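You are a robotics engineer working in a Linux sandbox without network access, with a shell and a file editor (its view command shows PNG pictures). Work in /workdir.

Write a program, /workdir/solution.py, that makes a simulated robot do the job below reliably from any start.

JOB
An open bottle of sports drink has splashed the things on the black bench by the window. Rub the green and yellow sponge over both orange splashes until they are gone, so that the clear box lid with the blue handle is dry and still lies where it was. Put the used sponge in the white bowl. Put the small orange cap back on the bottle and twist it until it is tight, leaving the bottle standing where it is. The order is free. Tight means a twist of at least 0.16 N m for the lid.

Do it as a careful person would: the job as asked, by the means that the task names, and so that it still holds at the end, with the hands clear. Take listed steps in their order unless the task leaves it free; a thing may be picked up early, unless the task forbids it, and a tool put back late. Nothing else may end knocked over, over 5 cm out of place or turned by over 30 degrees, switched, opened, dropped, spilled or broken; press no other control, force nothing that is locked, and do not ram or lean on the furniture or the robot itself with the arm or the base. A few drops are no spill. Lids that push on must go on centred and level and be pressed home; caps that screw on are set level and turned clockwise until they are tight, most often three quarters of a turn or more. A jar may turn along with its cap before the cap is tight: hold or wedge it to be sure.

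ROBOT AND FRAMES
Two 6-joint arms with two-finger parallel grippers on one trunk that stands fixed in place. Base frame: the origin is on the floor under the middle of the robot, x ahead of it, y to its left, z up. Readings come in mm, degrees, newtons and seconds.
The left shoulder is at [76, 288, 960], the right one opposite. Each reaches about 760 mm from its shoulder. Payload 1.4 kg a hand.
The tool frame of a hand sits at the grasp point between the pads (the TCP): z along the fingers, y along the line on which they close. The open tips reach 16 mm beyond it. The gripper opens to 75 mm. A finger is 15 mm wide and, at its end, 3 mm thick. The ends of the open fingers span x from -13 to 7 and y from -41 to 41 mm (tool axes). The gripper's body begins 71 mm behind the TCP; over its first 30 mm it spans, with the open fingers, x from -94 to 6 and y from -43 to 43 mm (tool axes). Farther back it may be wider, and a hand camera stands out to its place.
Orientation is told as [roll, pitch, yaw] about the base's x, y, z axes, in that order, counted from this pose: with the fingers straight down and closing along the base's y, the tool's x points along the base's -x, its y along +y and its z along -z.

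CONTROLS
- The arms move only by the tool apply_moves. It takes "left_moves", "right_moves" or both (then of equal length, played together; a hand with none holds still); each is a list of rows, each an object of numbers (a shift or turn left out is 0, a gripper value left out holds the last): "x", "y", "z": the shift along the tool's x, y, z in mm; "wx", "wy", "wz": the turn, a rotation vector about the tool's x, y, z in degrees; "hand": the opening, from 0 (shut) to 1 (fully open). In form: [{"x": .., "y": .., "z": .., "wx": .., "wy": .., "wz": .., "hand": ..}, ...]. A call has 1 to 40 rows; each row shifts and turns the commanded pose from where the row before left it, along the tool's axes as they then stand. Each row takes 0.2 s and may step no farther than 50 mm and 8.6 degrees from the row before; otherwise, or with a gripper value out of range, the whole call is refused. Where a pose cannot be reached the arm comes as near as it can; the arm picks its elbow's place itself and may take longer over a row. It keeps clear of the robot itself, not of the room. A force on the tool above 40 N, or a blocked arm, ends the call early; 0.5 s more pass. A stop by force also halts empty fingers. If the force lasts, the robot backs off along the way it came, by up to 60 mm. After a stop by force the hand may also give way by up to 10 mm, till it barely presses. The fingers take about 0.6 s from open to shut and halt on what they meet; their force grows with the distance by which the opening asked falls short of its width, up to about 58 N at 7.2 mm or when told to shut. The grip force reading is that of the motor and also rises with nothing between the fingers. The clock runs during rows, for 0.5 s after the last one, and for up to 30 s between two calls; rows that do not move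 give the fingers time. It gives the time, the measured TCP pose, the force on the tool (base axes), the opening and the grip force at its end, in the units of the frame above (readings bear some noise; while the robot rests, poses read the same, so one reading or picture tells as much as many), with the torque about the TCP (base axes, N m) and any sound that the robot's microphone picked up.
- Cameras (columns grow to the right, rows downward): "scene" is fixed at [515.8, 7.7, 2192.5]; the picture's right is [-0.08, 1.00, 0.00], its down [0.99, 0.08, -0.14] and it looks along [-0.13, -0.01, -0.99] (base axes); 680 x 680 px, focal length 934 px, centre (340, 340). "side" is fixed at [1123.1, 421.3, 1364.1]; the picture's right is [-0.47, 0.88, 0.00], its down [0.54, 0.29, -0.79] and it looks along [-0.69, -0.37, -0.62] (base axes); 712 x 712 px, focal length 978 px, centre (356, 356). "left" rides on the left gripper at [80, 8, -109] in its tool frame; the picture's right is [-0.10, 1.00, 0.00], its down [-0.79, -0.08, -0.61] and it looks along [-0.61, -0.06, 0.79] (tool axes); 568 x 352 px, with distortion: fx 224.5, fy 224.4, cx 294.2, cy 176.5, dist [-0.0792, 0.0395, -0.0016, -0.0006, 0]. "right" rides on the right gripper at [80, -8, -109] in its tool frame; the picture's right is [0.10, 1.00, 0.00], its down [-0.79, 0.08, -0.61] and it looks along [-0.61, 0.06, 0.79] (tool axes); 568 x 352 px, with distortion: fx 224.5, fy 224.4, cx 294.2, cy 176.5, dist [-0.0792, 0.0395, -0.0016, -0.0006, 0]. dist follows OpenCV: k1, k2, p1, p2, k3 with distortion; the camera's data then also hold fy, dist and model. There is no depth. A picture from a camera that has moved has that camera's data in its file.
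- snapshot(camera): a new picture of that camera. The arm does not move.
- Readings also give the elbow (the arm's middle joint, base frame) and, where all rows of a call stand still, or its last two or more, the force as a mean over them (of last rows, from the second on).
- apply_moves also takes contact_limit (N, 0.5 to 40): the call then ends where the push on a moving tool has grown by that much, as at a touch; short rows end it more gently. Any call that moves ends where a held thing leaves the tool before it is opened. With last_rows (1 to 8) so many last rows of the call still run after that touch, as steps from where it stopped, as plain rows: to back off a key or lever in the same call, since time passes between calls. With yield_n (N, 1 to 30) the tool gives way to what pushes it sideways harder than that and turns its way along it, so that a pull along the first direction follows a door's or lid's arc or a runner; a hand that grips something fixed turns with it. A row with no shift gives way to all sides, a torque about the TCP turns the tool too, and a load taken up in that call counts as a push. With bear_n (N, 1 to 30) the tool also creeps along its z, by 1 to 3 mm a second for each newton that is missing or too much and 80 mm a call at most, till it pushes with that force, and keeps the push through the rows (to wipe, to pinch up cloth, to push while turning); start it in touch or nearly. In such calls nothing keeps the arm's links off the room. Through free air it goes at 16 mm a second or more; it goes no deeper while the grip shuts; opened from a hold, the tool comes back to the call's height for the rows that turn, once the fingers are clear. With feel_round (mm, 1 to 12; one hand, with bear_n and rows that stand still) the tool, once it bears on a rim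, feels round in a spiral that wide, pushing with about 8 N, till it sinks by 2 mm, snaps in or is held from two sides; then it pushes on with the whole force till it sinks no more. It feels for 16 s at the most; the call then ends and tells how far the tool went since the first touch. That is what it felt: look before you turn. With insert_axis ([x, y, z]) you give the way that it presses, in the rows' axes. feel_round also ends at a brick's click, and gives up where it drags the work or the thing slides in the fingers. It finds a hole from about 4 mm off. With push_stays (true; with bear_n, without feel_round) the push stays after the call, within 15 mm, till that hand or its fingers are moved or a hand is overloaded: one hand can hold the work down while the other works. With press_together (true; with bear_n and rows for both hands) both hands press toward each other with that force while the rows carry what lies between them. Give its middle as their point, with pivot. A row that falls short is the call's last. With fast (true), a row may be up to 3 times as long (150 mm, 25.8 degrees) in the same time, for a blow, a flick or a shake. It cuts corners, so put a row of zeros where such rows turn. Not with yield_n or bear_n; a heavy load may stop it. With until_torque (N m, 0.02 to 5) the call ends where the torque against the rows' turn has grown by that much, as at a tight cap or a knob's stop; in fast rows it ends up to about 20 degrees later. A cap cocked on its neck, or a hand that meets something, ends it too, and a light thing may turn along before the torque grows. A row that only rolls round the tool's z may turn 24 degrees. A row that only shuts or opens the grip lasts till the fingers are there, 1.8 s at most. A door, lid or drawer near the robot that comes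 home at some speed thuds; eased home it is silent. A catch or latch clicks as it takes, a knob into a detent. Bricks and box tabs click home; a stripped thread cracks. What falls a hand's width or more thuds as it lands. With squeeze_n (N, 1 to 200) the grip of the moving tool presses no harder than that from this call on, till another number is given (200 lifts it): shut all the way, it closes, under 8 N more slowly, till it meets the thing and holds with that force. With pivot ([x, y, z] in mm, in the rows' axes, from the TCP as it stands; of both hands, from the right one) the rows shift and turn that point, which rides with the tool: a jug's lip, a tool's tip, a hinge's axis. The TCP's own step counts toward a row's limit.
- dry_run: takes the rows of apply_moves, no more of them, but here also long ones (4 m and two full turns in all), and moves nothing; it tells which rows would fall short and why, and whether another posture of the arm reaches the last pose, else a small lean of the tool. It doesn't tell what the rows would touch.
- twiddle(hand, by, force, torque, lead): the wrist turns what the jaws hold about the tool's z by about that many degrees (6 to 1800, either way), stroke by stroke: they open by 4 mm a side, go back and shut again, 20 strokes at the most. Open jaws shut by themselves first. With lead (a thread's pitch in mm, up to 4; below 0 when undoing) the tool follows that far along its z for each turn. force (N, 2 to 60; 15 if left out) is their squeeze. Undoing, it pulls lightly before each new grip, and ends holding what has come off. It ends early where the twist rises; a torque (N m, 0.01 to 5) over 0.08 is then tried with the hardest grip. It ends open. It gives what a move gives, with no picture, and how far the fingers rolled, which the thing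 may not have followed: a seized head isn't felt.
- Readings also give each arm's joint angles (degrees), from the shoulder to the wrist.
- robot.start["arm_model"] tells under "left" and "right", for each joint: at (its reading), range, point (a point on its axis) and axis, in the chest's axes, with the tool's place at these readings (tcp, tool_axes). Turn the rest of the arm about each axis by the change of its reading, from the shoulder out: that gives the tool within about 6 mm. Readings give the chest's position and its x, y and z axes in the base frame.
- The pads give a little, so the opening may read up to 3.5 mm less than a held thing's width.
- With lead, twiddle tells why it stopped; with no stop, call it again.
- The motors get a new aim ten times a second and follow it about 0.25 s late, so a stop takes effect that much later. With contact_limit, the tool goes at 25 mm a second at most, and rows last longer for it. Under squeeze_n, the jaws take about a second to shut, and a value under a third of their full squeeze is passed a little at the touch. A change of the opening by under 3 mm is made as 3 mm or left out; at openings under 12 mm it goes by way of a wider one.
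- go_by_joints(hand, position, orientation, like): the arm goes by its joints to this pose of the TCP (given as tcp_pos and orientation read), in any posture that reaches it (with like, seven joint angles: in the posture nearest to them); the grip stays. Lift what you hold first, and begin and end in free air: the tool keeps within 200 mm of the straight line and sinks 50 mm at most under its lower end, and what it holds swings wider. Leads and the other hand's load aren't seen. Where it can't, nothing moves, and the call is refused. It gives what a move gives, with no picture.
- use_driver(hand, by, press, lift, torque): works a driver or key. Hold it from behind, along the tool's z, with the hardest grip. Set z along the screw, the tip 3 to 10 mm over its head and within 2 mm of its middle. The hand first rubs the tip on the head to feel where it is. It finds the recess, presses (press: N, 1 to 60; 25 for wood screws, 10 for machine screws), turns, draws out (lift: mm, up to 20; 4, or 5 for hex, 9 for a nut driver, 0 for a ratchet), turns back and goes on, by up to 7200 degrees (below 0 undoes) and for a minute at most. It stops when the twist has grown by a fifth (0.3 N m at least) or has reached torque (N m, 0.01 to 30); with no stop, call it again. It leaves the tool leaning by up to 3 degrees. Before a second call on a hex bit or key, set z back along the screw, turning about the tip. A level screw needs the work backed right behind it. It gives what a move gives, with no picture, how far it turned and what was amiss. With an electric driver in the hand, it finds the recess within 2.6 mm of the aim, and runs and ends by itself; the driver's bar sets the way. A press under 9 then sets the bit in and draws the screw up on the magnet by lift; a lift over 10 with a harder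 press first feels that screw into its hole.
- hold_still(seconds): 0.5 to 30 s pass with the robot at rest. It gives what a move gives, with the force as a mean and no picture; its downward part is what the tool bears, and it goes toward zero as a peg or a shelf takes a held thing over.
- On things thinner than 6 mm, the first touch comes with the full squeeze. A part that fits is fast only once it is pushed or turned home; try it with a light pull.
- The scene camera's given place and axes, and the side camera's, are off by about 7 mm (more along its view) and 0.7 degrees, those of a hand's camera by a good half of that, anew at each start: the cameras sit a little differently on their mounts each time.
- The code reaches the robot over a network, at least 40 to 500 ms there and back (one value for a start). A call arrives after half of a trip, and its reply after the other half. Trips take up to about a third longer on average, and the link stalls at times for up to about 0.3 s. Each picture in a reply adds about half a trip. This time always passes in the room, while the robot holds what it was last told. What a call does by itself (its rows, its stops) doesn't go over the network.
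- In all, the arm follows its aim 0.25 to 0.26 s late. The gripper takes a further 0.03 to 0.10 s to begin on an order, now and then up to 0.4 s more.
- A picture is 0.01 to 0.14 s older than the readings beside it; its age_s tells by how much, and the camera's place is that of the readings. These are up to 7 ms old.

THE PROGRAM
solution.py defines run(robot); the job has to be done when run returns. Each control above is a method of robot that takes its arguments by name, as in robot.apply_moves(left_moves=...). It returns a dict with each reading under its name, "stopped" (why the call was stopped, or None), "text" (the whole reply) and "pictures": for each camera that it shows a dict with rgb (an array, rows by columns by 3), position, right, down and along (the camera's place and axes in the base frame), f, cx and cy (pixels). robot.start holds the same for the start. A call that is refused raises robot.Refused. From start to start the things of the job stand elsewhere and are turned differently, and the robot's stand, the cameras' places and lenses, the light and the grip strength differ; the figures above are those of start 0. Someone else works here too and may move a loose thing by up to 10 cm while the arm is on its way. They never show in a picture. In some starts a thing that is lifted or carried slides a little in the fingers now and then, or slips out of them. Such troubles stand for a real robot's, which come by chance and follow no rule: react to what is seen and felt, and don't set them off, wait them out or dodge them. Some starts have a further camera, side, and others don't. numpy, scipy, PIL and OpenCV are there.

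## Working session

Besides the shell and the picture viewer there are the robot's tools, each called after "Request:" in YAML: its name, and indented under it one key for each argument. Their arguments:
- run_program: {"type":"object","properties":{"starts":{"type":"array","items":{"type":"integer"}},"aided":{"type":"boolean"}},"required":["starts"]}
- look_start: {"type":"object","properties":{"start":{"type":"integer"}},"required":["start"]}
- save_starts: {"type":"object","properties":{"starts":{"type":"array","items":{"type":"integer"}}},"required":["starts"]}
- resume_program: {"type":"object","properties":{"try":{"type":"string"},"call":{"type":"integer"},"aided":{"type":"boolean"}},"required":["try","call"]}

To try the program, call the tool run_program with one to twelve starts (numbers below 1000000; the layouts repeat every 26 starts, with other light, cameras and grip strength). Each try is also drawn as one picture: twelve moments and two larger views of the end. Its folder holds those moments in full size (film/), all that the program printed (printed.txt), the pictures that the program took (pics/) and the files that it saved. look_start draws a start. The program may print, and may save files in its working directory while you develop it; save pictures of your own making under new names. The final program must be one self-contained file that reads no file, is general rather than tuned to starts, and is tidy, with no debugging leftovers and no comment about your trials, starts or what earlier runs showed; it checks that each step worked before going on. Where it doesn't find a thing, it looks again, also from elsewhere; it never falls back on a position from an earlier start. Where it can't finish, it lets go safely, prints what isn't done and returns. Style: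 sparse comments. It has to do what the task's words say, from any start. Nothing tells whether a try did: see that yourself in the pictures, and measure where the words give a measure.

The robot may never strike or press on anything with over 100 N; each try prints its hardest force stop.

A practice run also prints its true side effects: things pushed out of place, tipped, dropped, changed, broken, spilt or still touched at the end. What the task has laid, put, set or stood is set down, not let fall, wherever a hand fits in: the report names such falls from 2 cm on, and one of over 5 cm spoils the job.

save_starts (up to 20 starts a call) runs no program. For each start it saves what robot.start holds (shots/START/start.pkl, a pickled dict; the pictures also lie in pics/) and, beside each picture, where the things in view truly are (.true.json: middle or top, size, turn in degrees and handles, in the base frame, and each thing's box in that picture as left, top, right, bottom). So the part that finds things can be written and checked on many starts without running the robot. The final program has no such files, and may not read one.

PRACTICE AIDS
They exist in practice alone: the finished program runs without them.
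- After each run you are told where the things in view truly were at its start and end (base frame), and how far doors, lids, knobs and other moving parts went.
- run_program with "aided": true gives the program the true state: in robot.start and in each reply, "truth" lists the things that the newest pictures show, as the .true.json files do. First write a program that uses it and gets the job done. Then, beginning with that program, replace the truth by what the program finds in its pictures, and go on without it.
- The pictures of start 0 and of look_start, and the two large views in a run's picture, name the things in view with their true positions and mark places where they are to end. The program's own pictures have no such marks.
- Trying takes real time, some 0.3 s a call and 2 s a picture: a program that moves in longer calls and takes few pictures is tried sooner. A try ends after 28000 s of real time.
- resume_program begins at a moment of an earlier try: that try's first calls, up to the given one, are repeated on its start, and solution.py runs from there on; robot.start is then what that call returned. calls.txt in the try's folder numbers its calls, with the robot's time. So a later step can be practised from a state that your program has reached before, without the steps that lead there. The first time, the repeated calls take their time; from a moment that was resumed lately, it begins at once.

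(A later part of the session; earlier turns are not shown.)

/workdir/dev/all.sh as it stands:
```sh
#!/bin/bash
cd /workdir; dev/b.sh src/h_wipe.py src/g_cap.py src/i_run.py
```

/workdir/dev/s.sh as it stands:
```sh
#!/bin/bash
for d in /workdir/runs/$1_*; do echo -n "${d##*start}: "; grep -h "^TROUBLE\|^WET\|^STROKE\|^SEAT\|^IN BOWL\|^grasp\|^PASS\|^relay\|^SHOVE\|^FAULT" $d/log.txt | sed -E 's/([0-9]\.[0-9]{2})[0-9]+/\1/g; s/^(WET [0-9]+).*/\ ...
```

```bash
cd /workdir; cat src/h_wipe.py src/i_run.py; cat dev/b.sh
```

```text
LID_GRID = np.stack(np.meshgrid(np.arange(-86.0, 87, 2), np.arange(-148.0, 149, 2), [LID_HEIGHT]), -1)[:, :, 0]
LID_ENDS = (abs(LID_GRID[..., 1]) > 66) & (abs(LID_GRID[..., :2]).sum(-1) < 220)
STROKE, OVERLAP, LANE_RANGE = 55.0, 6.0, (100.0, 125.0)
RUB = np.array([-1.5, 0.0, -3.0])


def grown(mask, cells):
    return cv2.dilate(mask.astype(np.uint8), np.ones((2 * cells + 1,) * 2, np.uint8)) > 0


def splashes(view, lid):
    """How orange the points of the lid's grid are, and which of them are in view and free of glare."""
    points = apply(lid, LID_GRID)
    rgb, seen = cv2.GaussianBlur(view.sample(view.rgb, points), (0, 0), 0.8), view.sees(points)
    if not (seen & LID_ENDS).any():
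        return 0.0, seen & LID_ENDS
    grey, warmth = rgb.mean(-1), -np.diff(rgb)
    usual = np.median(grey[seen & LID_ENDS])
    tone = (warmth - np.percentile(warmth[seen & LID_ENDS], 30, axis=0)).min(-1) / (usual + 30)
    seen = LID_ENDS & ~grown(~seen | (grey > 2 * usual), 2)
    P('   tone', view.name, np.round(np.percentile(tone[seen], [90, 99, 99.9, 100]), 2) if seen.any() else '', seen.mean().round(2), usual.round())
    return tone * seen, seen


def lanes_over(wet):
    """Where along the lid the sponge has to cross it to cover the wet points and miss the handle."""
    lanes = []
    for sign in (-1, 1):
        y = sign * LID_GRID[wet][:, 1]
        y, half = y[y > 0], SPONGE_SIZE[1] / 2 - OVERLAP
        if len(y):
            ends = [y.min() + half, y.max() - half] if np.ptp(y) > 2 * half else [(y.min() + y.max()) / 2]
            lanes += list(sign * np.clip(ends, *LANE_RANGE))
    return lanes


class Wiper:
    """Wipes the lid with the left hand and brings the sponge to the bowl, if need be by way of the right hand."""

    def __init__(self, left, right):
        self.left, self.right = left, right
        self.hand, self.wet, self.wiped = left, np.zeros(LID_GRID.shape[:2], bool), False
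        self.rounds, self.swapped = 0, False

    @staticmethod
    def grasps(hand, sponge, things):
        """Ways to take the sponge, the best first: its pose in the tool, and what Hand.pick needs."""
        options = []
        for higher in (0, 8):
            for yaw, tilt, along in product(heading(sponge) + np.array([0, 180]), range(0, 46, 5), (0, -12)):
                frame = pose(sponge[:3, 3], rot([0, 0, yaw]))
                T = straddle(frame @ pose([along, 0, 0]), yaw, tilt, TIP_HEIGHT["sponge"] + higher)
                lowest = T if higher or hand.perched("sponge", sponge) else shifted(T, -8 * UP)
                gap = room_above(hand.side, lowest, FULL_OPENING, things) if hand.arm.reaches(lowest, 505) else 0
                if gap > 2:
                    merit = min(gap, 15) - 0.3 * abs(tilt - 15) + 0.3 * along
                    options.append((merit, inverse(T) @ frame, (yaw, tilt, along, higher)))
            if options:
                break
        return [option[1:] for option in sorted(options, key=lambda option: -option[0])]

    def into_bowl(self, hand, grip, stretch=505.0):
        """The sponge's pose in the bowl's frame that this hand reaches best, or None."""
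        bowl, things = self.hand.where("bowl"), self.hand.things("sponge")
        toward = bearing(hand.side, bowl[:3, 3])
        for short in (0, 6, 12):
            for swing in sorted(range(-90, 91, 15), key=abs):
                spot = pose(bowl[:3, 3], rot([0, 0, toward])) @ pose([-short, 0, 6 + short / 2], rot([0, 0, swing]))
                T = spot @ inverse(grip)
                if hand.arm.reaches(T, stretch) and room_above(hand.side, T, FULL_OPENING, things) > 2:
                    return inverse(bowl) @ spot

    def on_lid(self, x, y, height=0.0):
        """The sponge's pose across the lid, x counted away from the robot."""
        lid = self.left.where("lid")
        across = rot([0, 0, wrap(heading(lid), 180)])
        return pose(apply(lid, [0, y, LID_HEIGHT + height]) + across @ [x, 0, 0], across)

    def can_wipe(self, grip):
        return all(self.left.arm.reaches(self.on_lid(x, y) @ inverse(grip))
                   for x in (-STROKE, STROKE - 10) for y in lanes_over(self.wet))

    def inspect(self):
        """Note which points of the lid are wet. Where it was wet, a faint tint counts, and so does being hidden."""
        hand = self.left
        views = hand.picture(8), hand.picture_from_above()
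        if not set.union(*[hand.observe(view, ["lid"]) for view in views]):
            raise Trouble("the lid is not where it was")
        (near, in_near), (far, in_far) = [splashes(view, match(view, PARTS["lid"], hand.where("lid"), flat(2)).T)
                                          for view in views]
        tone, unseen = np.maximum(near, far) * LID_ENDS, self.wet & ~in_near & ~in_far
        self.wet = (tone > 0.2) | (tone > 0.07) & grown(self.wet, 2) | unseen & (unseen.sum() > 25)
        P('WET', self.wet.sum(), unseen.sum(), np.round(lanes_over(self.wet)))

    def stroke(self, lane):
        """Draw the sponge across the lid toward the robot; pushed away, the soft arm would dig in."""
        hand, arm = self.left, self.left.arm

        def at(x, height=0.0):
            return self.on_lid(x, lane, height) @ inverse(hand.grip)

        start = next((x for x in np.arange(STROKE, 0, -5) if arm.reaches(at(x), 503)), None)
        if start is None:
            raise Trouble("the lid is out of reach")
        arm.move(at(start, 25))
        hand.confirm()
        arm.move(at(start, 4), step=6)
        arm.feel_down(at(start), point=hand.grip[:3, 3], steps=14)
        height = arm.T[2, 3] - at(start)[2, 3]
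        arm.follow([arm.as_read(at(x, height)) for x in np.arange(start - 5, -STROKE - 1, -5)],
                   force=RUB, point=hand.grip[:3, 3])
        P('  stroke', lane, start, round(height, 1), np.round((inverse(self.on_lid(0, lane)) @ arm.T @ hand.grip)[:3, 3], 1))
        arm.move(shifted(arm.T, 28 * UP), step=8)

    def wipe(self):
        """Rub while it helps, each lane twice for the sake of a film too thin to show."""
        for count in range(4):
            before, far_end = self.wet.sum(), -np.sign(lanes_over(self.wet)[0])
            self.left.carry(self.on_lid(-25, (20, 50)[count % 2] * far_end, 35))
            self.inspect()
            if not self.wet.any() or count and self.wet.sum() > before / 3:
                break
            for lane in lanes_over(self.wet) * 2:
                self.stroke(lane)
        self.rounds += 1
        self.wiped = not self.wet.any() or self.rounds == 3

    def pass_over(self, *takers):
        """Set the sponge on the bench where one of these hands has a choice of grasps that suit."""
        for choice in (4, 1):
            for taker in takers:
                for spot in self.hand.free_spots():
                    grasps = self.grasps(taker, spot, self.hand.things())
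                    if sum(self.suits(taker, grip) for grip, _ in grasps) >= choice:
                        P('PASS', taker.side, spot[:2, 3], heading(spot))
                        self.hand.put_on_bench(spot)
                        return self.change_to(taker)
        raise Trouble("no room to pass the sponge on")

    def change_to(self, hand):
        if hand is not self.hand:
            self.hand.go_to(*REST)
            self.hand.survey.places.pop("sponge", None)
        self.hand = hand
        hand.look_around("sponge", "bowl")

    def suits(self, hand, grip):
        if hand is self.left and not self.wiped:
            return self.can_wipe(grip)
        return not self.wiped or self.into_bowl(hand, grip) is not None

    def fetch(self):
        hand = self.hand
        grasps = self.grasps(hand, hand.where("sponge"), hand.things("sponge"))
        if not grasps:
            other, sponge = self.right if hand is self.left else self.left, hand.where("sponge")
            if self.grasps(other, sponge, hand.things("sponge")) and not self.swapped:
                self.swapped = True
                self.change_to(other)
            else:
                hand.make_room("sponge", lambda things: len(self.grasps(hand, sponge, things)))
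            raise Trouble("no room for the hand at the sponge")
        suited = [(grip, way) for grip, way in grasps if self.suits(hand, grip)] or grasps
        way = next((way for stretch in (493, 505) for grip, way in suited
                    if self.into_bowl(hand, grip, stretch) is not None), suited[0][1])
        P('grasp', hand.side, np.round(way), len(grasps), len(suited))
        hand.pick("sponge", *way)

    def lay_in_bowl(self, inside):
        """Afterwards the bowl's middle has to look greener than its wall."""
        hand = self.hand
        hand.carry(shifted(hand.where("bowl") @ inside, 60 * UP))
        hand.confirm("bowl")
        hand.set_down(hand.where("bowl") @ inside)
        view, bowl = hand.picture(), hand.where("bowl")
        tone = view.rgb @ np.float32([-0.5, 1, -0.5]) / (view.colour["grey"] + 30)
        middle, wall = [np.median(view.sample(tone, apply(bowl, points)[None]))
                        for points in (turned((10, 38), (20, 38)), circle(75, 42))]
        P('IN BOWL', round(middle, 2), round(wall, 2))
        if middle < wall + 0.05:
            raise Trouble("the sponge is not in the bowl")

    def work(self):
        self.hand.look_around("bowl", *[] if self.hand.held else ["sponge"], *[] if self.wiped else ["lid"])
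        for outlook in OUTLOOKS:
            if not self.wiped and not self.wet.any():
                self.left.go_to(*outlook)
                self.inspect()
        self.wiped = self.wiped or not self.wet.any()
        for _ in range(6):
            hand, other = self.hand, self.right if self.hand is self.left else self.left
            if not hand.held:
                self.fetch()
            if not self.wiped and hand is self.left and self.can_wipe(hand.grip):
                self.wipe()
            inside = self.into_bowl(hand, hand.grip) if self.wiped else None
            if inside is not None:
                return self.lay_in_bowl(inside)
            self.pass_over(*[hand, other] if self.wiped else [self.left])
        raise Trouble("the sponge does not get to the bowl")


def carry_out(robot, job, tries=8):
    """Work at a job, starting over after trouble. Returns None, or what kept it from being done."""
    problem = None
    for _ in range(tries):
        try:
            if problem:
                job.hand.recover()
            return job.work()
        except (Trouble, robot.Refused) as trouble:
            problem = str(trouble)
            P('TROUBLE', problem); print('trouble:', problem)
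    return problem


def withdraw(robot, hand, troubled):
    """Set down whatever is still held, and take the hand away."""
    for _ in range(3):
        try:
            if troubled:
                hand.recover()
            if hand.held:
                hand.put_on_bench()
            return hand.go_to(*REST)
        except (Trouble, robot.Refused) as trouble:
            troubled = True
            P('TROUBLE withdraw', trouble)


def run(robot):
    robot = Spy(robot)
    left, right = Hand(robot, "left"), Hand(robot, "right")
    robot.arms = [left.arm, right.arm]; robot.watch = ['sponge', 'plastic bowl']
    withdraw(robot, right, False)
    wiper = Wiper(left, right)
    problem = carry_out(robot, wiper)
    withdraw(robot, wiper.hand, problem)
    if not wiper.wiped or wiper.wet.any():
        print("Not done: the lid is not dry.")
    if problem:
        print(f"Not done: the sponge is not in the bowl ({problem}).")
    robot.watch = ['lid', 'orange sports drink bottle']
    problem = carry_out(robot, Capper(right))
    withdraw(robot, right, problem)
    if problem:
        print(f"Not done: the cap is not tight on the bottle ({problem}).")
    robot.snapshot(camera='scene')
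#!/bin/bash
cd /workdir; dev/build.sh src/a_geo.py dev/dbg.py src/b_vis.py src/c_map.py src/d_arm.py src/e_room.py src/f_see.py "$@"
```

```bash
cd /workdir; cat src/g_cap.py; cat dev/t30.py
```

```text
SEAT_DEPTH, HOOK_TIP = 6.5, 11.0
PRESS, TIGHT, WRIST_DRAG = 30.0, 0.16, 0.08
WRIST_ABOVE_CAP = 17.0
CAPPED = [("orange", turned((16, RING_HEIGHT - 1), (CAP_RADIUS, 215.3), (CAP_RADIUS - 1.2, 216.5)), 48)]


class Capper:
    """Puts the cap on with the right hand. Offsets are the cap's mouth from the neck's top: outward, left, up."""

    def __init__(self, hand):
        self.hand, self.arm = hand, hand.arm
        self.neck = self.turn = self.drag = None
        self.on_neck, self.total = False, 0.0

    def best_grasp(self, cap, tilts, things=None):
        """The merit, yaw and tilt of the best way to reach a cap on the bench; merit is below 0 if there is none."""
        things, options = things or self.hand.things("cap"), [(-1, 0, 0)]
        for tilt in tilts:
            for yaw in range(-120, 121, 10):
                T = straddle(cap, yaw, tilt)
                if Posture("right", T).reachable(508) and self.arm.reaches(T):
                    gap = room_above("right", T, OPENING["cap"], things)
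                    if gap > 3:
                        blind = hidden(apply(T, self.arm.mount[:3, 3]), apply(cap, circle(16, 3, 6)), things).mean()
                        merit = 30 + min(gap, 25) - 0.5 * abs(tilt - 15) - 0.02 * abs(yaw) - 12 * blind
                        options.append((merit, yaw, tilt))
        return max(options)

    def fetch(self):
        """Take the cap; a hand that has to lean far for it sees the neck badly, so it first brings it nearer."""
        hand = self.hand
        for again in (False, True):
            cap = hand.where("cap")
            if self.best_grasp(cap, range(0, 51, 5))[0] < 0:
                hand.make_room("cap", lambda things: self.best_grasp(cap, range(0, 51, 10), things)[0])
            merit, yaw, tilt = self.best_grasp(hand.where("cap"), range(0, 21, 5))
            if merit < 0:
                merit, yaw, tilt = self.best_grasp(hand.where("cap"), range(25, 51, 5))
            P('grasp', merit, yaw, tilt)
            if merit < 0:
                raise Trouble("no room for the hand at the cap")
            hand.pick("cap", yaw, tilt)
            if tilt <= 20 or again:
                return
            merit, spot = max(((self.best_grasp(spot, (15, 20))[0], spot) for spot in islice(hand.free_spots(), 60)),
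                              key=lambda option: option[0], default=(-1, None))
            P('relay', merit, None if spot is None else spot[:2, 3])
            if merit < 36:
                return
            hand.put_on_bench(spot)
            hand.look_around("cap")

    def aim(self, offset, turn=None, tip=0.0):
        """The tool's pose for an offset, with the cap turned and its outer side tipped down."""
        turn = self.turn if turn is None else turn
        return self.neck @ pose(offset, rot([0, tip, 0]) @ rot([0, 0, turn])) @ inverse(self.hand.grip)

    @property
    def offset(self):
        return (inverse(self.neck) @ self.arm.T @ self.hand.grip)[:3, 3]

    def set_neck(self, bottle):
        top = apply(bottle, BOTTLE_HEIGHT * UP)
        self.neck = pose(top, rot([0, 0, bearing("right", top)]))

    def turn_range(self):
        turns = [turn for turn in range(-120, 121, 5) if self.arm.reaches(self.aim([0, 0, 0], turn), roll=108)]
        if len(turns) < 12:
            raise Trouble("the bottle is out of reach")
        return min(turns), max(turns)

    def sight(self, height=None):
        """Find the held cap and the bottle's ring in one picture; height is the cap's, where a touch tells it."""
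        self.hand.check_hold()
        view = self.hand.picture(1, hide_held=False)
        eye, expected = view.T[:3, 3], view.tool @ self.hand.grip
        cap = match(view, PARTS["cap"], expected, flat(3))
        askew = match(view, PARTS["cap"], expected, np.array([8, 8, 0, 3, 3, 0.0]))
        pivot = twist_between(expected, askew.T)[:3] @ view.tool[:3, 1]
        if cap.quality < 0.6 and askew.quality > 0.8 and abs(pivot) > 11:
            raise Trouble("the cap has turned in the fingers")
        ray = unit(cap.T[:3, 3] - eye)
        away = (expected[:3, 3] - eye) @ ray if height is None else (self.neck[2, 3] + height - eye[2]) / ray[2]
        view.hide(apply(cap.T, PARTS["cap"][0][1]), 1)
        guesses = [self.neck[:3, 3], eye + away * ray]
        ring = max((match(view, PARTS["bottle"], pose([x, y, BENCH]), flat(4))
                    for x, y, _ in guesses), key=lambda sight: sight.good)
        P('   sight', round(cap.quality, 2), round(pivot, 1), ring.good, np.round(eye + away * ray - expected[:3, 3], 1), np.round((ring.T - self.neck)[:2, 3], 1))
        if max(cap.quality, askew.quality - 0.2) < 0.5 or ring.good < 10:
            return False
        self.hand.grip[:3, 3] = apply(inverse(view.tool), eye + away * ray)
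        self.neck[:2, 3] = ring.T[:2, 3]
        return True

    def bear(self, outward, push, tip=0.0):
        """Lean on what is under the cap and return the height reached."""
        T = self.aim([outward, 0, self.offset[2] - 1], tip=tip)
        self.arm.follow([self.arm.as_read(T)] * 3, force=-push * UP, point=self.hand.grip[:3, 3])
        P('   bear', np.round(self.offset, 1))
        return self.offset[2]

    def find_neck(self, turns):
        for turn in turns:
            self.turn = turn
            if np.linalg.norm(self.offset[:2]) > 30:
                self.arm.travel(self.aim([0, 0, 35]))
            else:
                self.arm.move(self.aim([0, 0, 35]))
            self.hand.confirm("bottle")
            self.set_neck(self.hand.where("bottle"))

    def touch_rim(self):
        self.arm.move(self.aim([4, 0, 10]), step=6)
        self.sight()
        self.arm.move(self.aim([4, 0, 1]), step=2)
        self.arm.feel_down(self.aim([4, 0, 0]), point=self.hand.grip[:3, 3])

    def hook(self):
        """Bring the tipped cap in aslant, so that its low side catches the neck, and lay it level."""
        self.arm.move(self.aim(self.offset * [1, 1, 0] + 9 * UP), step=2)
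        start = [9, 0, 9.5]
        self.arm.move(self.aim(start, tip=HOOK_TIP), step=3)
        self.sight()
        for _ in range(4):
            if abs(self.offset[1]) < 0.5:
                break
            self.arm.move(self.aim(start, tip=HOOK_TIP), step=3)
        P('   start', np.round(self.offset, 1))
        self.arm.follow([self.arm.as_read(self.aim([d, 0, d + 0.5], tip=HOOK_TIP)) for d in np.arange(8, -4.1, -1)])
        P('   hooked', np.round(self.offset, 1))
        for outward, push, share in ((-2, 2.5, 1), (-1.5, 2.5, 0.6), (-1, 3, 0.3), (0, 3, 0), (0, 5, 0)):
            self.bear(outward, push, HOOK_TIP * share)

    def seated(self):
        """Whether the cap has sunk over the neck; either way its place in the hand is measured anew."""
        sunk = self.offset[2] < -4
        seen = self.sight(-SEAT_DEPTH if sunk else 0.0)
        return sunk and (not seen or np.linalg.norm(self.offset[:2]) < 3)

    def seat(self):
        self.set_neck(self.hand.where("bottle"))
        last = min(self.turn_range()[1] - 5, 85)
        self.find_neck([0, last / 2, last])
        self.touch_rim()
        for attempt in range(5):
            done = self.seated()
            P('SEAT', attempt, done, np.round(self.offset, 1))
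            if done:
                self.hand.held, self.on_neck, self.total = None, True, 0.0
                return
            self.hook()
        raise Trouble("the cap does not go over the neck")

    def twist(self, angles, push):
        """Turn clockwise about the cap's axis, bearing straight down on it; returns the torque read."""
        T = self.arm.T
        centre = apply(T, self.hand.grip[:3, 3])
        poses = [pose(centre, rot([0, 0, -angle])) @ pose(-centre) @ T for angle in angles]
        self.arm.follow([self.arm.as_read(T) for T in poses], force=-push * UP, point=self.hand.grip[:3, 3], afresh=True)
        if push >= PRESS and self.arm.force[2] < 10 or np.linalg.norm(self.offset[:2]) > 30:
            raise Trouble("the push on the cap has given way")
        return self.arm.torque[2]

    @property
    def turned_to(self):
        return heading(inverse(self.neck) @ self.arm.T @ self.hand.grip)

    def stroke(self, push):
        """Turn as far as the wrist goes or till the cap resists; the push keeps the bottle from turning along.
        Returns the twist if the cap resisted from the first."""
        start, end = self.total + self.turned_to, max(self.turn_range()[0] + 15, -75)
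        self.twist([0] * 4, push)
        idle = np.mean([self.twist([0] * 2, push) for _ in range(2)])
        drag, felt = idle + WRIST_DRAG if self.drag is None else self.drag, []
        while self.turned_to > end and len(felt) < 30:
            felt.append(self.twist([4, 8], push))
            self.total = start - self.turned_to
            usual = np.median(([max(drag, idle + WRIST_DRAG)] * 8 + felt)[-11:-3])
            at_once = len(felt) == 2 and np.mean(felt) > drag + TIGHT + 0.05
            if at_once or len(felt) > 2 and np.mean(felt[-3:]) > usual + 0.085:
                break
        P('TORQUES', round(idle, 2), round(drag, 2), np.round(felt, 2).tolist())
        if len(felt) > 7:
            self.drag = np.mean(felt[:5])
        for share in (0.5, 0.25, 0.1, 0):
            self.twist([0] * 2, share * push)
        self.let_go()
        return np.mean(sorted(felt)[-2:]) - drag if 1 < len(felt) < 5 else 0.0

    def let_go(self):
        self.arm.grip(48)
        self.arm.move(shifted(self.arm.T, 25 * UP), step=8)

    def find_cap(self):
        """Centre on the cap where it sits on the neck."""
        view = self.hand.picture(1)
        cap = match(view, CAPPED, pose([*self.neck[:2, 3], BENCH]), flat(5), WIDE)
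        top = apply(cap.T, turned((5, 216), (10, 216)))[None]
        tone = np.median(view.sample(view.colour["orange"] / (view.colour["grey"] + 30), top))
        P('recentre', round(cap.quality, 2), np.round((cap.T - self.neck)[:2, 3], 1), round(tone, 2))
        if tone < 0.25:
            self.on_neck = False
            raise Trouble("the cap is not on the bottle")
        if cap.quality > 0.4:
            self.neck[:2, 3] = cap.T[:2, 3]

    def regrip(self):
        """Take the cap on the neck with the wrist right above it, where the push is steadiest."""
        self.hand.grip = inverse(straddle(np.eye(4), 0, WRIST_ABOVE_CAP))
        self.turn = min(self.turn_range()[1] - 5, 85)
        turns = np.linspace(self.turned_to, self.turn, 30)
        self.arm.follow([self.arm.as_read(self.aim([0, 0, 20], turn)) for turn in turns])
        for height in (12, -SEAT_DEPTH):
            self.arm.move(self.aim([0, 0, height]), step=6)
            self.find_cap()
        self.arm.settle(self.aim([0, 0, -SEAT_DEPTH]), 1.5)
        self.arm.grip(20, squeeze_n=CAP_SQUEEZE)
        if not self.hand.holds("cap"):
            raise Trouble("the fingers missed the cap")

    def screw(self):
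        self.arm.relax()
        if self.arm.T[2, 2] > -np.cos(np.radians(28)):
            self.let_go()
            self.regrip()
        for _ in range(6):
            twist = self.stroke(PRESS + 3 * (self.total > 230))
            P('STROKE', round(self.total), round(twist, 2))
            if twist > TIGHT and self.total > 180:
                return self.find_cap()
            self.regrip()
        raise Trouble("the cap does not come tight")

    def work(self):
        hand = self.hand
        if self.on_neck:
            self.regrip()
        else:
            if hand.held:
                hand.look_around("bottle")
                hand.put_on_bench()
            hand.look_around("cap", "bottle")
            self.fetch()
            self.seat()
        self.screw()
from lay import layout
from off import load
import numpy as np,pickle
g=load('src/h_wipe.py','src/g_cap.py'); globals().update(g); g['P']=lambda *a:None
class Rb: pass
rb=Rb(); rb.start=pickle.load(open('/workdir/shots/0/start.pkl','rb'))
for s in range(26):
    L,R=Hand(rb,'left'),Hand(rb,'right'); T=layout(s)
    for h in (L,R): h.survey.places={k:Place(v) for k,v in T.items()}
    w=Wiper(L,R); w.wet=(abs(LID_GRID[...,1]+102)<30)&(abs(LID_GRID[...,0])<70)
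    out=[]
    def pick(name,*way):
        grip=next(gp for gp,wy in w.grasps(L,T['sponge'],L.things('sponge')) if wy==way); ins=w.into_bowl(L,grip)
        print(s,np.round(way),w.can_wipe(grip),None if ins is None else (round(Posture('left',T['bowl']@ins@inverse(grip)).stretch),np.round(np.linalg.norm(ins[:2,3]))),end=' | ')
    L.pick=pick; w.fetch()
    c=Capper(R); a=c.best_grasp(T['cap'],range(0,21,5)); print(np.round(a if a[0]>0 else c.best_grasp(T['cap'],range(25,51,5))))
```

```bash
cd /workdir; dev/all.sh; cat dev/build.sh; sed -i "s/w.grasps(L,T\['sponge'\],L.things('sponge'))/w.grasps(L,L.where('sponge'),L.things('sponge'))/" dev/t30.py; cd dev; time python t30.py
```

```text
1552 solution.py
#!/bin/bash
cd /workdir; cat "$@" > solution.py; python -m py_compile solution.py && wc -l solution.py
0 [10. 25.  0.  0.] True (498, np.float64(6.0)) | [ 52. -20.  20.]
1 [ 6. 30.  0.  0.] True (493, np.float64(0.0)) | [ 52. -30.  20.]
2 [-16.  20.   0.   0.] True (495, np.float64(0.0)) | [49. 60. 25.]
3 [45. 35.  0.  0.] True (495, np.float64(0.0)) | [45. 10. 35.]
4 [-14.  40.   0.   0.] True (498, np.float64(6.0)) | [ 37. -30.  20.]
5 [-64.  30.   0.   0.] True (501, np.float64(0.0)) | [35. 70. 40.]
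6 [ 8. 45.  0.  0.] True (504, np.float64(0.0)) | [38.  0. 20.]
7 [27. 15.  0.  0.] True (495, np.float64(0.0)) | [ 54. -40.  15.]
8 [35. 25.  0.  0.] True (502, np.float64(0.0)) | [ 51. -70.  10.]
9 [ 8. 45.  0.  0.] True (501, np.float64(0.0)) | [ 31. -30.   5.]
10 [-22.  25.   0.   0.] True (494, np.float64(0.0)) | [49. 50. 25.]
11 [-1. 30.  0.  0.] True (500, np.float64(6.0)) | [52.  0. 20.]
12 [-90.  40. -12.   0.] True (503, np.float64(0.0)) | [ 52. -20.  20.]
13 [-6. 30.  0.  0.] True (504, np.float64(0.0)) | [55.  0. 15.]
14 [ 0. 35.  0.  0.] True (468, np.float64(0.0)) | [ 39. -10.  20.]
15 [14. 30.  0.  0.] True (492, np.float64(0.0)) | [49.  0. 25.]
16 [16. 35.  0.  0.] True (499, np.float64(6.0)) | [55.  0. 15.]
17 [-3. 20.  0.  0.] True (490, np.float64(0.0)) | [ 54. -30.  15.]
18 [-74.  40. -12.   0.] True (505, np.float64(12.0)) | [ 31. -30.  20.]
19 [-86.  25.   0.   0.] True (474, np.float64(0.0)) | [52.  0. 20.]
20 [-14.  45. -12.   0.] True (500, np.float64(0.0)) | [34. 10. 35.]
21 [-35.  25.   0.   0.] True (494, np.float64(0.0)) | [49. 60. 25.]
22 [ 7. 20.  0.  0.] True (500, np.float64(0.0)) | [ 46. -20.  25.]
23 [-32.  25.   0.   0.] True (502, np.float64(0.0)) | [39. 20. 20.]
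24 [-9. 25.  0.  0.] True (490, np.float64(0.0)) | [55.  0. 15.]
25 [-8. 25.  0.  0.] True (499, np.float64(6.0)) | [ 54. -50.  15.]
real	0m16.858s
user	0m16.829s
sys	0m0.189s
```

Request:
run_program:
  starts: [273,274,275,277,279,281,282,283]
  aided: true

```text
start 273: the program ran to its end; ended at 407 s after 242 calls; force stops 0; side effects: none; picture: runs/036_start273/film.png
truly, at the start (base frame, mm): sponge middle [490.0, 57.0, 456.0]; plastic bowl middle [411.0, -113.0, 463.0], turned -169.0 degrees; orange sports drink bottle middle [395.0, -341.0, 546.0], turned -84.0 degrees; lid middle [530.0, -250.0, 447.0], turned 90.0 degrees
truly, at the end (base frame, mm): sponge middle [411.0, -113.0, 463.0]; plastic bowl middle [411.0, -113.0, 463.0], turned -169.0 degrees; orange sports drink bottle middle [391.0, -340.0, 546.0], turned -90.0 degrees; lid middle [391.0, -340.0, 650.0], turned -108.0 degrees; bench box carry handle middle [483.0, 280.0, 458.0], turned to -0.0 degrees (shut 0.0, open 92.0); box lid middle [470.0, 280.0, 447.0], turned 90.0 degrees
truly, parts that move: bench box carry handle turns from 0 (shut) to 92 (open) degrees: -0 at the start, -0 to -0 on the way, -0 at the end; bench box right latch turns from 0 (shut) to 150 (open) degrees: 148 at the start, 148 to 148 on the way, 148 at the end; bench box left latch turns from 0 (shut) to 150 (open) degrees: 148 at the start, 148 to 148 on the way, 148 at the end

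start 274: the program ran to its end; ended at 326 s after 231 calls; force stops 0; side effects: none; picture: runs/036_start274/film.png
truly, at the start (base frame, mm): sponge middle [563.0, 111.0, 456.0]; plastic bowl middle [448.0, -39.0, 463.0], turned 174.0 degrees; orange sports drink bottle middle [439.0, -245.0, 546.0], turned 167.0 degrees; lid middle [530.0, -200.0, 447.0], turned 90.0 degrees
truly, at the end (base frame, mm): sponge middle [448.0, -40.0, 463.0]; plastic bowl middle [448.0, -39.0, 463.0], turned 174.0 degrees; orange sports drink bottle middle [435.0, -247.0, 546.0], turned 161.0 degrees; lid middle [435.0, -247.0, 650.0], turned -81.0 degrees; bench box carry handle middle [483.0, 330.0, 458.0], turned to -0.0 degrees (shut 0.0, open 92.0); box lid middle [470.0, 330.0, 447.0], turned 90.0 degrees; bench box right latch middle [297.0, 650.0, 559.0], turned to 148.0 degrees (shut 0.0, open 150.0)
truly, parts that move: bench box carry handle turns from 0 (shut) to 92 (open) degrees: -0 at the start, -0 to -0 on the way, -0 at the end; bench box right latch turns from 0 (shut) to 150 (open) degrees: 148 at the start, 148 to 148 on the way, 148 at the end; bench box left latch turns from 0 (shut) to 150 (open) degrees: 148 at the start, 148 to 148 on the way, 148 at the end

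start 275: the program ran to its end; ended at 462 s after 277 calls; force stops 0; side effects: none; picture: runs/036_start275/film.png
truly, at the start (base frame, mm): sponge middle [482.0, 151.0, 456.0]; plastic bowl middle [494.0, -2.0, 463.0], turned -90.0 degrees; orange sports drink bottle middle [425.0, -253.0, 546.0], turned -119.0 degrees
truly, at the end (base frame, mm): sponge middle [494.0, 0.0, 463.0]; plastic bowl middle [494.0, -2.0, 463.0], turned -90.0 degrees; orange sports drink bottle middle [423.0, -253.0, 546.0], turned -121.0 degrees; lid middle [423.0, -253.0, 650.0], turned -44.0 degrees; bench box carry handle middle [483.0, 380.0, 458.0], turned to -0.0 degrees (shut 0.0, open 92.0); box lid middle [470.0, 380.0, 447.0], turned 90.0 degrees
truly, parts that move: bench box carry handle turns from 0 (shut) to 92 (open) degrees: -0 at the start, -0 to -0 on the way, -0 at the end; bench box left latch turns from 0 (shut) to 150 (open) degrees: 148 at the start, 148 to 148 on the way, 148 at the end
trouble: the sponge is not where it was

start 277: the program ran to its end; ended at 436 s after 263 calls; force stops 0; side effects: none; picture: runs/036_start277/film.png
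truly, at the start (base frame, mm): sponge middle [491.0, 99.0, 456.0]; plastic bowl middle [388.0, -64.0, 463.0], turned -87.0 degrees; orange sports drink bottle middle [358.0, -225.0, 546.0], turned -31.0 degrees; lid middle [480.0, -200.0, 447.0], turned 90.0 degrees; bench box carry handle middle [433.0, 330.0, 458.0], turned to -0.0 degrees (shut 0.0, open 92.0); box lid middle [420.0, 330.0, 447.0], turned 90.0 degrees; window bench middle [422.0, 187.0, 220.0], turned 90.0 degrees
truly, at the end (base frame, mm): sponge middle [388.0, -64.0, 463.0]; plastic bowl middle [388.0, -64.0, 463.0], turned -87.0 degrees; orange sports drink bottle middle [354.0, -227.0, 546.0], turned -33.0 degrees; lid middle [354.0, -227.0, 650.0], turned -49.0 degrees; bench box carry handle middle [433.0, 330.0, 458.0], turned to -0.0 degrees (shut 0.0, open 92.0); box lid middle [420.0, 330.0, 447.0], turned 90.0 degrees; bench box right latch middle [247.0, 650.0, 559.0], turned to 148.0 degrees (shut 0.0, open 150.0)
truly, parts that move: bench box carry handle turns from 0 (shut) to 92 (open) degrees: -0 at the start, -0 to -0 on the way, -0 at the end; bench box right latch turns from 0 (shut) to 150 (open) degrees: 148 at the start, 148 to 148 on the way, 148 at the end; bench box left latch turns from 0 (shut) to 150 (open) degrees: 148 at the start, 148 to 148 on the way, 148 at the end

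start 279: the program ran to its end; ended at 361 s after 239 calls; force stops 0; side effects: none; picture: runs/036_start279/film.png
truly, at the start (base frame, mm): sponge middle [492.0, 99.0, 456.0]; plastic bowl middle [394.0, -59.0, 463.0], turned -91.0 degrees; orange sports drink bottle middle [373.0, -312.0, 546.0], turned 81.0 degrees; lid middle [530.0, -200.0, 447.0], turned 90.0 degrees; bench box carry handle middle [483.0, 330.0, 458.0], turned to -0.0 degrees (shut 0.0, open 92.0); box lid middle [470.0, 330.0, 447.0], turned 90.0 degrees; window bench middle [472.0, 187.0, 220.0], turned 90.0 degrees
truly, at the end (base frame, mm): sponge middle [396.0, -61.0, 463.0]; plastic bowl middle [396.0, -61.0, 463.0], turned -92.0 degrees; orange sports drink bottle middle [369.0, -311.0, 546.0], turned 77.0 degrees; lid middle [369.0, -311.0, 650.0], turned -102.0 degrees; bench box carry handle middle [483.0, 330.0, 458.0], turned to -0.0 degrees (shut 0.0, open 92.0); box lid middle [470.0, 330.0, 447.0], turned 90.0 degrees
truly, parts that move: bench box carry handle turns from 0 (shut) to 92 (open) degrees: -0 at the start, -0 to -0 on the way, -0 at the end; bench box left latch turns from 0 (shut) to 150 (open) degrees: 148 at the start, 148 to 148 on the way, 148 at the end; bench box right latch turns from 0 (shut) to 150 (open) degrees: 148 at the start, 148 to 148 on the way, 148 at the end

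start 281: the program ran to its end; ended at 451 s after 256 calls; force stops 0; side effects: none; picture: runs/036_start281/film.png
truly, at the start (base frame, mm): sponge middle [548.0, 141.0, 456.0]; plastic bowl middle [470.0, -10.0, 463.0], turned 90.0 degrees; orange sports drink bottle middle [386.0, -240.0, 546.0], turned -110.0 degrees; bench box carry handle middle [483.0, 380.0, 458.0], turned to -0.0 degrees (shut 0.0, open 92.0); lid middle [530.0, -150.0, 447.0], turned 90.0 degrees; box lid middle [470.0, 380.0, 447.0], turned 90.0 degrees
truly, at the end (base frame, mm): sponge middle [471.0, -10.0, 463.0]; plastic bowl middle [470.0, -10.0, 463.0], turned 90.0 degrees; orange sports drink bottle middle [383.0, -242.0, 546.0], turned -115.0 degrees; lid middle [383.0, -242.0, 650.0], turned -155.0 degrees; bench box carry handle middle [483.0, 380.0, 458.0], turned to -0.0 degrees (shut 0.0, open 92.0); box lid middle [470.0, 380.0, 447.0], turned 90.0 degrees
truly, parts that move: bench box carry handle turns from 0 (shut) to 92 (open) degrees: -0 at the start, -0 to -0 on the way, -0 at the end; bench box left latch turns from 0 (shut) to 150 (open) degrees: 148 at the start, 148 to 148 on the way, 148 at the end

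start 282: the program ran to its end; ended at 359 s after 236 calls; force stops 0; side effects: none; picture: runs/036_start282/film.png
truly, at the start (base frame, mm): sponge middle [440.0, 142.0, 456.0]; plastic bowl middle [458.0, -6.0, 463.0], turned -89.0 degrees; orange sports drink bottle middle [438.0, -221.0, 546.0], turned -110.0 degrees; lid middle [530.0, -150.0, 447.0], turned 90.0 degrees
truly, at the end (base frame, mm): sponge middle [457.0, -6.0, 463.0]; plastic bowl middle [458.0, -6.0, 463.0], turned -89.0 degrees; orange sports drink bottle middle [435.0, -222.0, 546.0], turned -115.0 degrees; lid middle [435.0, -222.0, 650.0], turned -69.0 degrees; bench box carry handle middle [483.0, 380.0, 458.0], turned to -0.0 degrees (shut 0.0, open 92.0); box lid middle [470.0, 380.0, 447.0], turned 90.0 degrees
truly, parts that move: bench box carry handle turns from 0 (shut) to 92 (open) degrees: -0 at the start, -0 to -0 on the way, -0 at the end; bench box right latch turns from 0 (shut) to 150 (open) degrees: 148 at the start, 148 to 148 on the way, 148 at the end; bench box left latch turns from 0 (shut) to 150 (open) degrees: 148 at the start, 148 to 148 on the way, 148 at the end

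start 283: the program ran to its end; ended at 453 s after 242 calls; force stops 0; side effects: none; picture: runs/036_start283/film.png
truly, at the start (base frame, mm): sponge middle [372.0, 144.0, 456.0]; plastic bowl middle [467.0, -28.0, 463.0], turned 176.0 degrees; orange sports drink bottle middle [365.0, -261.0, 546.0], turned 91.0 degrees; lid middle [530.0, -150.0, 447.0], turned 90.0 degrees; bench box carry handle middle [483.0, 380.0, 458.0], turned to -0.0 degrees (shut 0.0, open 92.0); box lid middle [470.0, 380.0, 447.0], turned 90.0 degrees
truly, at the end (base frame, mm): sponge middle [466.0, -27.0, 463.0]; plastic bowl middle [466.0, -27.0, 463.0], turned 176.0 degrees; orange sports drink bottle middle [364.0, -261.0, 546.0], turned 91.0 degrees; lid middle [364.0, -261.0, 650.0], turned -115.0 degrees; bench box carry handle middle [483.0, 380.0, 458.0], turned to -0.0 degrees (shut 0.0, open 92.0); box lid middle [470.0, 380.0, 447.0], turned 90.0 degrees
truly, parts that move: bench box carry handle turns from 0 (shut) to 92 (open) degrees: -0 at the start, -0 to -0 on the way, -0 at the end; bench box left latch turns from 0 (shut) to 150 (open) degrees: 148 at the start, 148 to 148 on the way, 148 at the end
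```

```bash
cd /workdir; dev/s.sh 036; ls runs/036_start275; grep -n "pick\|TROUBLE" runs/036_start275/log.txt
```

```text
273: WET 951;g left [354. 30. 0. 0.] 12 12;WET 1252;WET 0;B 0.19 0.01;g 55.0 0 15;s;S;st 162 0.0;st 265 0.0;st 278 0.28;

274: WET 980;g left [-0. 30. 0. 0.] 8 8;WET 1733;WET 0;B 0.18 -0.0;g 38.74 -10 20;s;S;st 166 0.0;st 262 0.0;st 275 0.21;

275: WET 960;g left [14. 25. 0. 0.] 17 17;TROUBLE the sponge is not where it was;g left [15. 25. 0. 0.] 17 17;WET 1236;WET 0;B 0.21 -0.01;g 46.30 0 25;relay 55.0 [ 503.12 -167.62];g 54.4 -30 15;S;st 165 0.0;st 262 0.0;st 275 0.25;

277: WET 996;g left [358. 15. 0. 0.] 15 12;WET 1317;WET 0;B 0.25 -0.0;g 54.4 -30 15;s;S;st 38 0.0;st 199 0.0;st 258 0.0;st 270 0.27;

279: WET 733;g left [274. 15. 0. 0.] 12 12;WET 1229;WET 0;B 0.23 -0.04;g 52.5 0 20;s;S;st 162 0.0;st 259 0.0;st 272 0.36;

281: WET 985;g left [326. 25. 0. 0.] 11 11;WET 1270;WET 0;B 0.23 -0.01;g 46.3 60 30;relay 54.8 [ 499.91 -171.07];g 54.8 -10 15;S;st 160 0.0;st 264 0.0;st 277 0.27;

282: WET 933;g left [ 6. 15. 0. 0.] 20 16;WET 1159;WET 0;B 0.25 -0.02;g 50.95 -20 20;s;S;st 160 0.0;st 262 0.0;st 275 0.28;

283: WET 938;g left [329. 25. 0. 0.] 19 17;WET 1281;WET 0;B 0.2 -0.02;g 38.85 30 20;s;S;st 165 0.0;st 260 0.0;st 273 0.25;

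calls.txt
film
film.png
log.txt
pics
printed.txt
rec.pkl
solution.py
117:  pick 0.16 [-0.7  2.6  2.9  1.3 -5.5  7.8]
118:TROUBLE the sponge is not where it was
166:  pick 0.97 [ 0.   0.4 -0.2 -3.7 -1.7 -0.9]
429:  pick 0.85 [ 0.  -0.   0.   0.5  2.5 -2.2]
501:  pick 0.95 [-0.  -0.   0.   1.2  0.5 -1.9]
```

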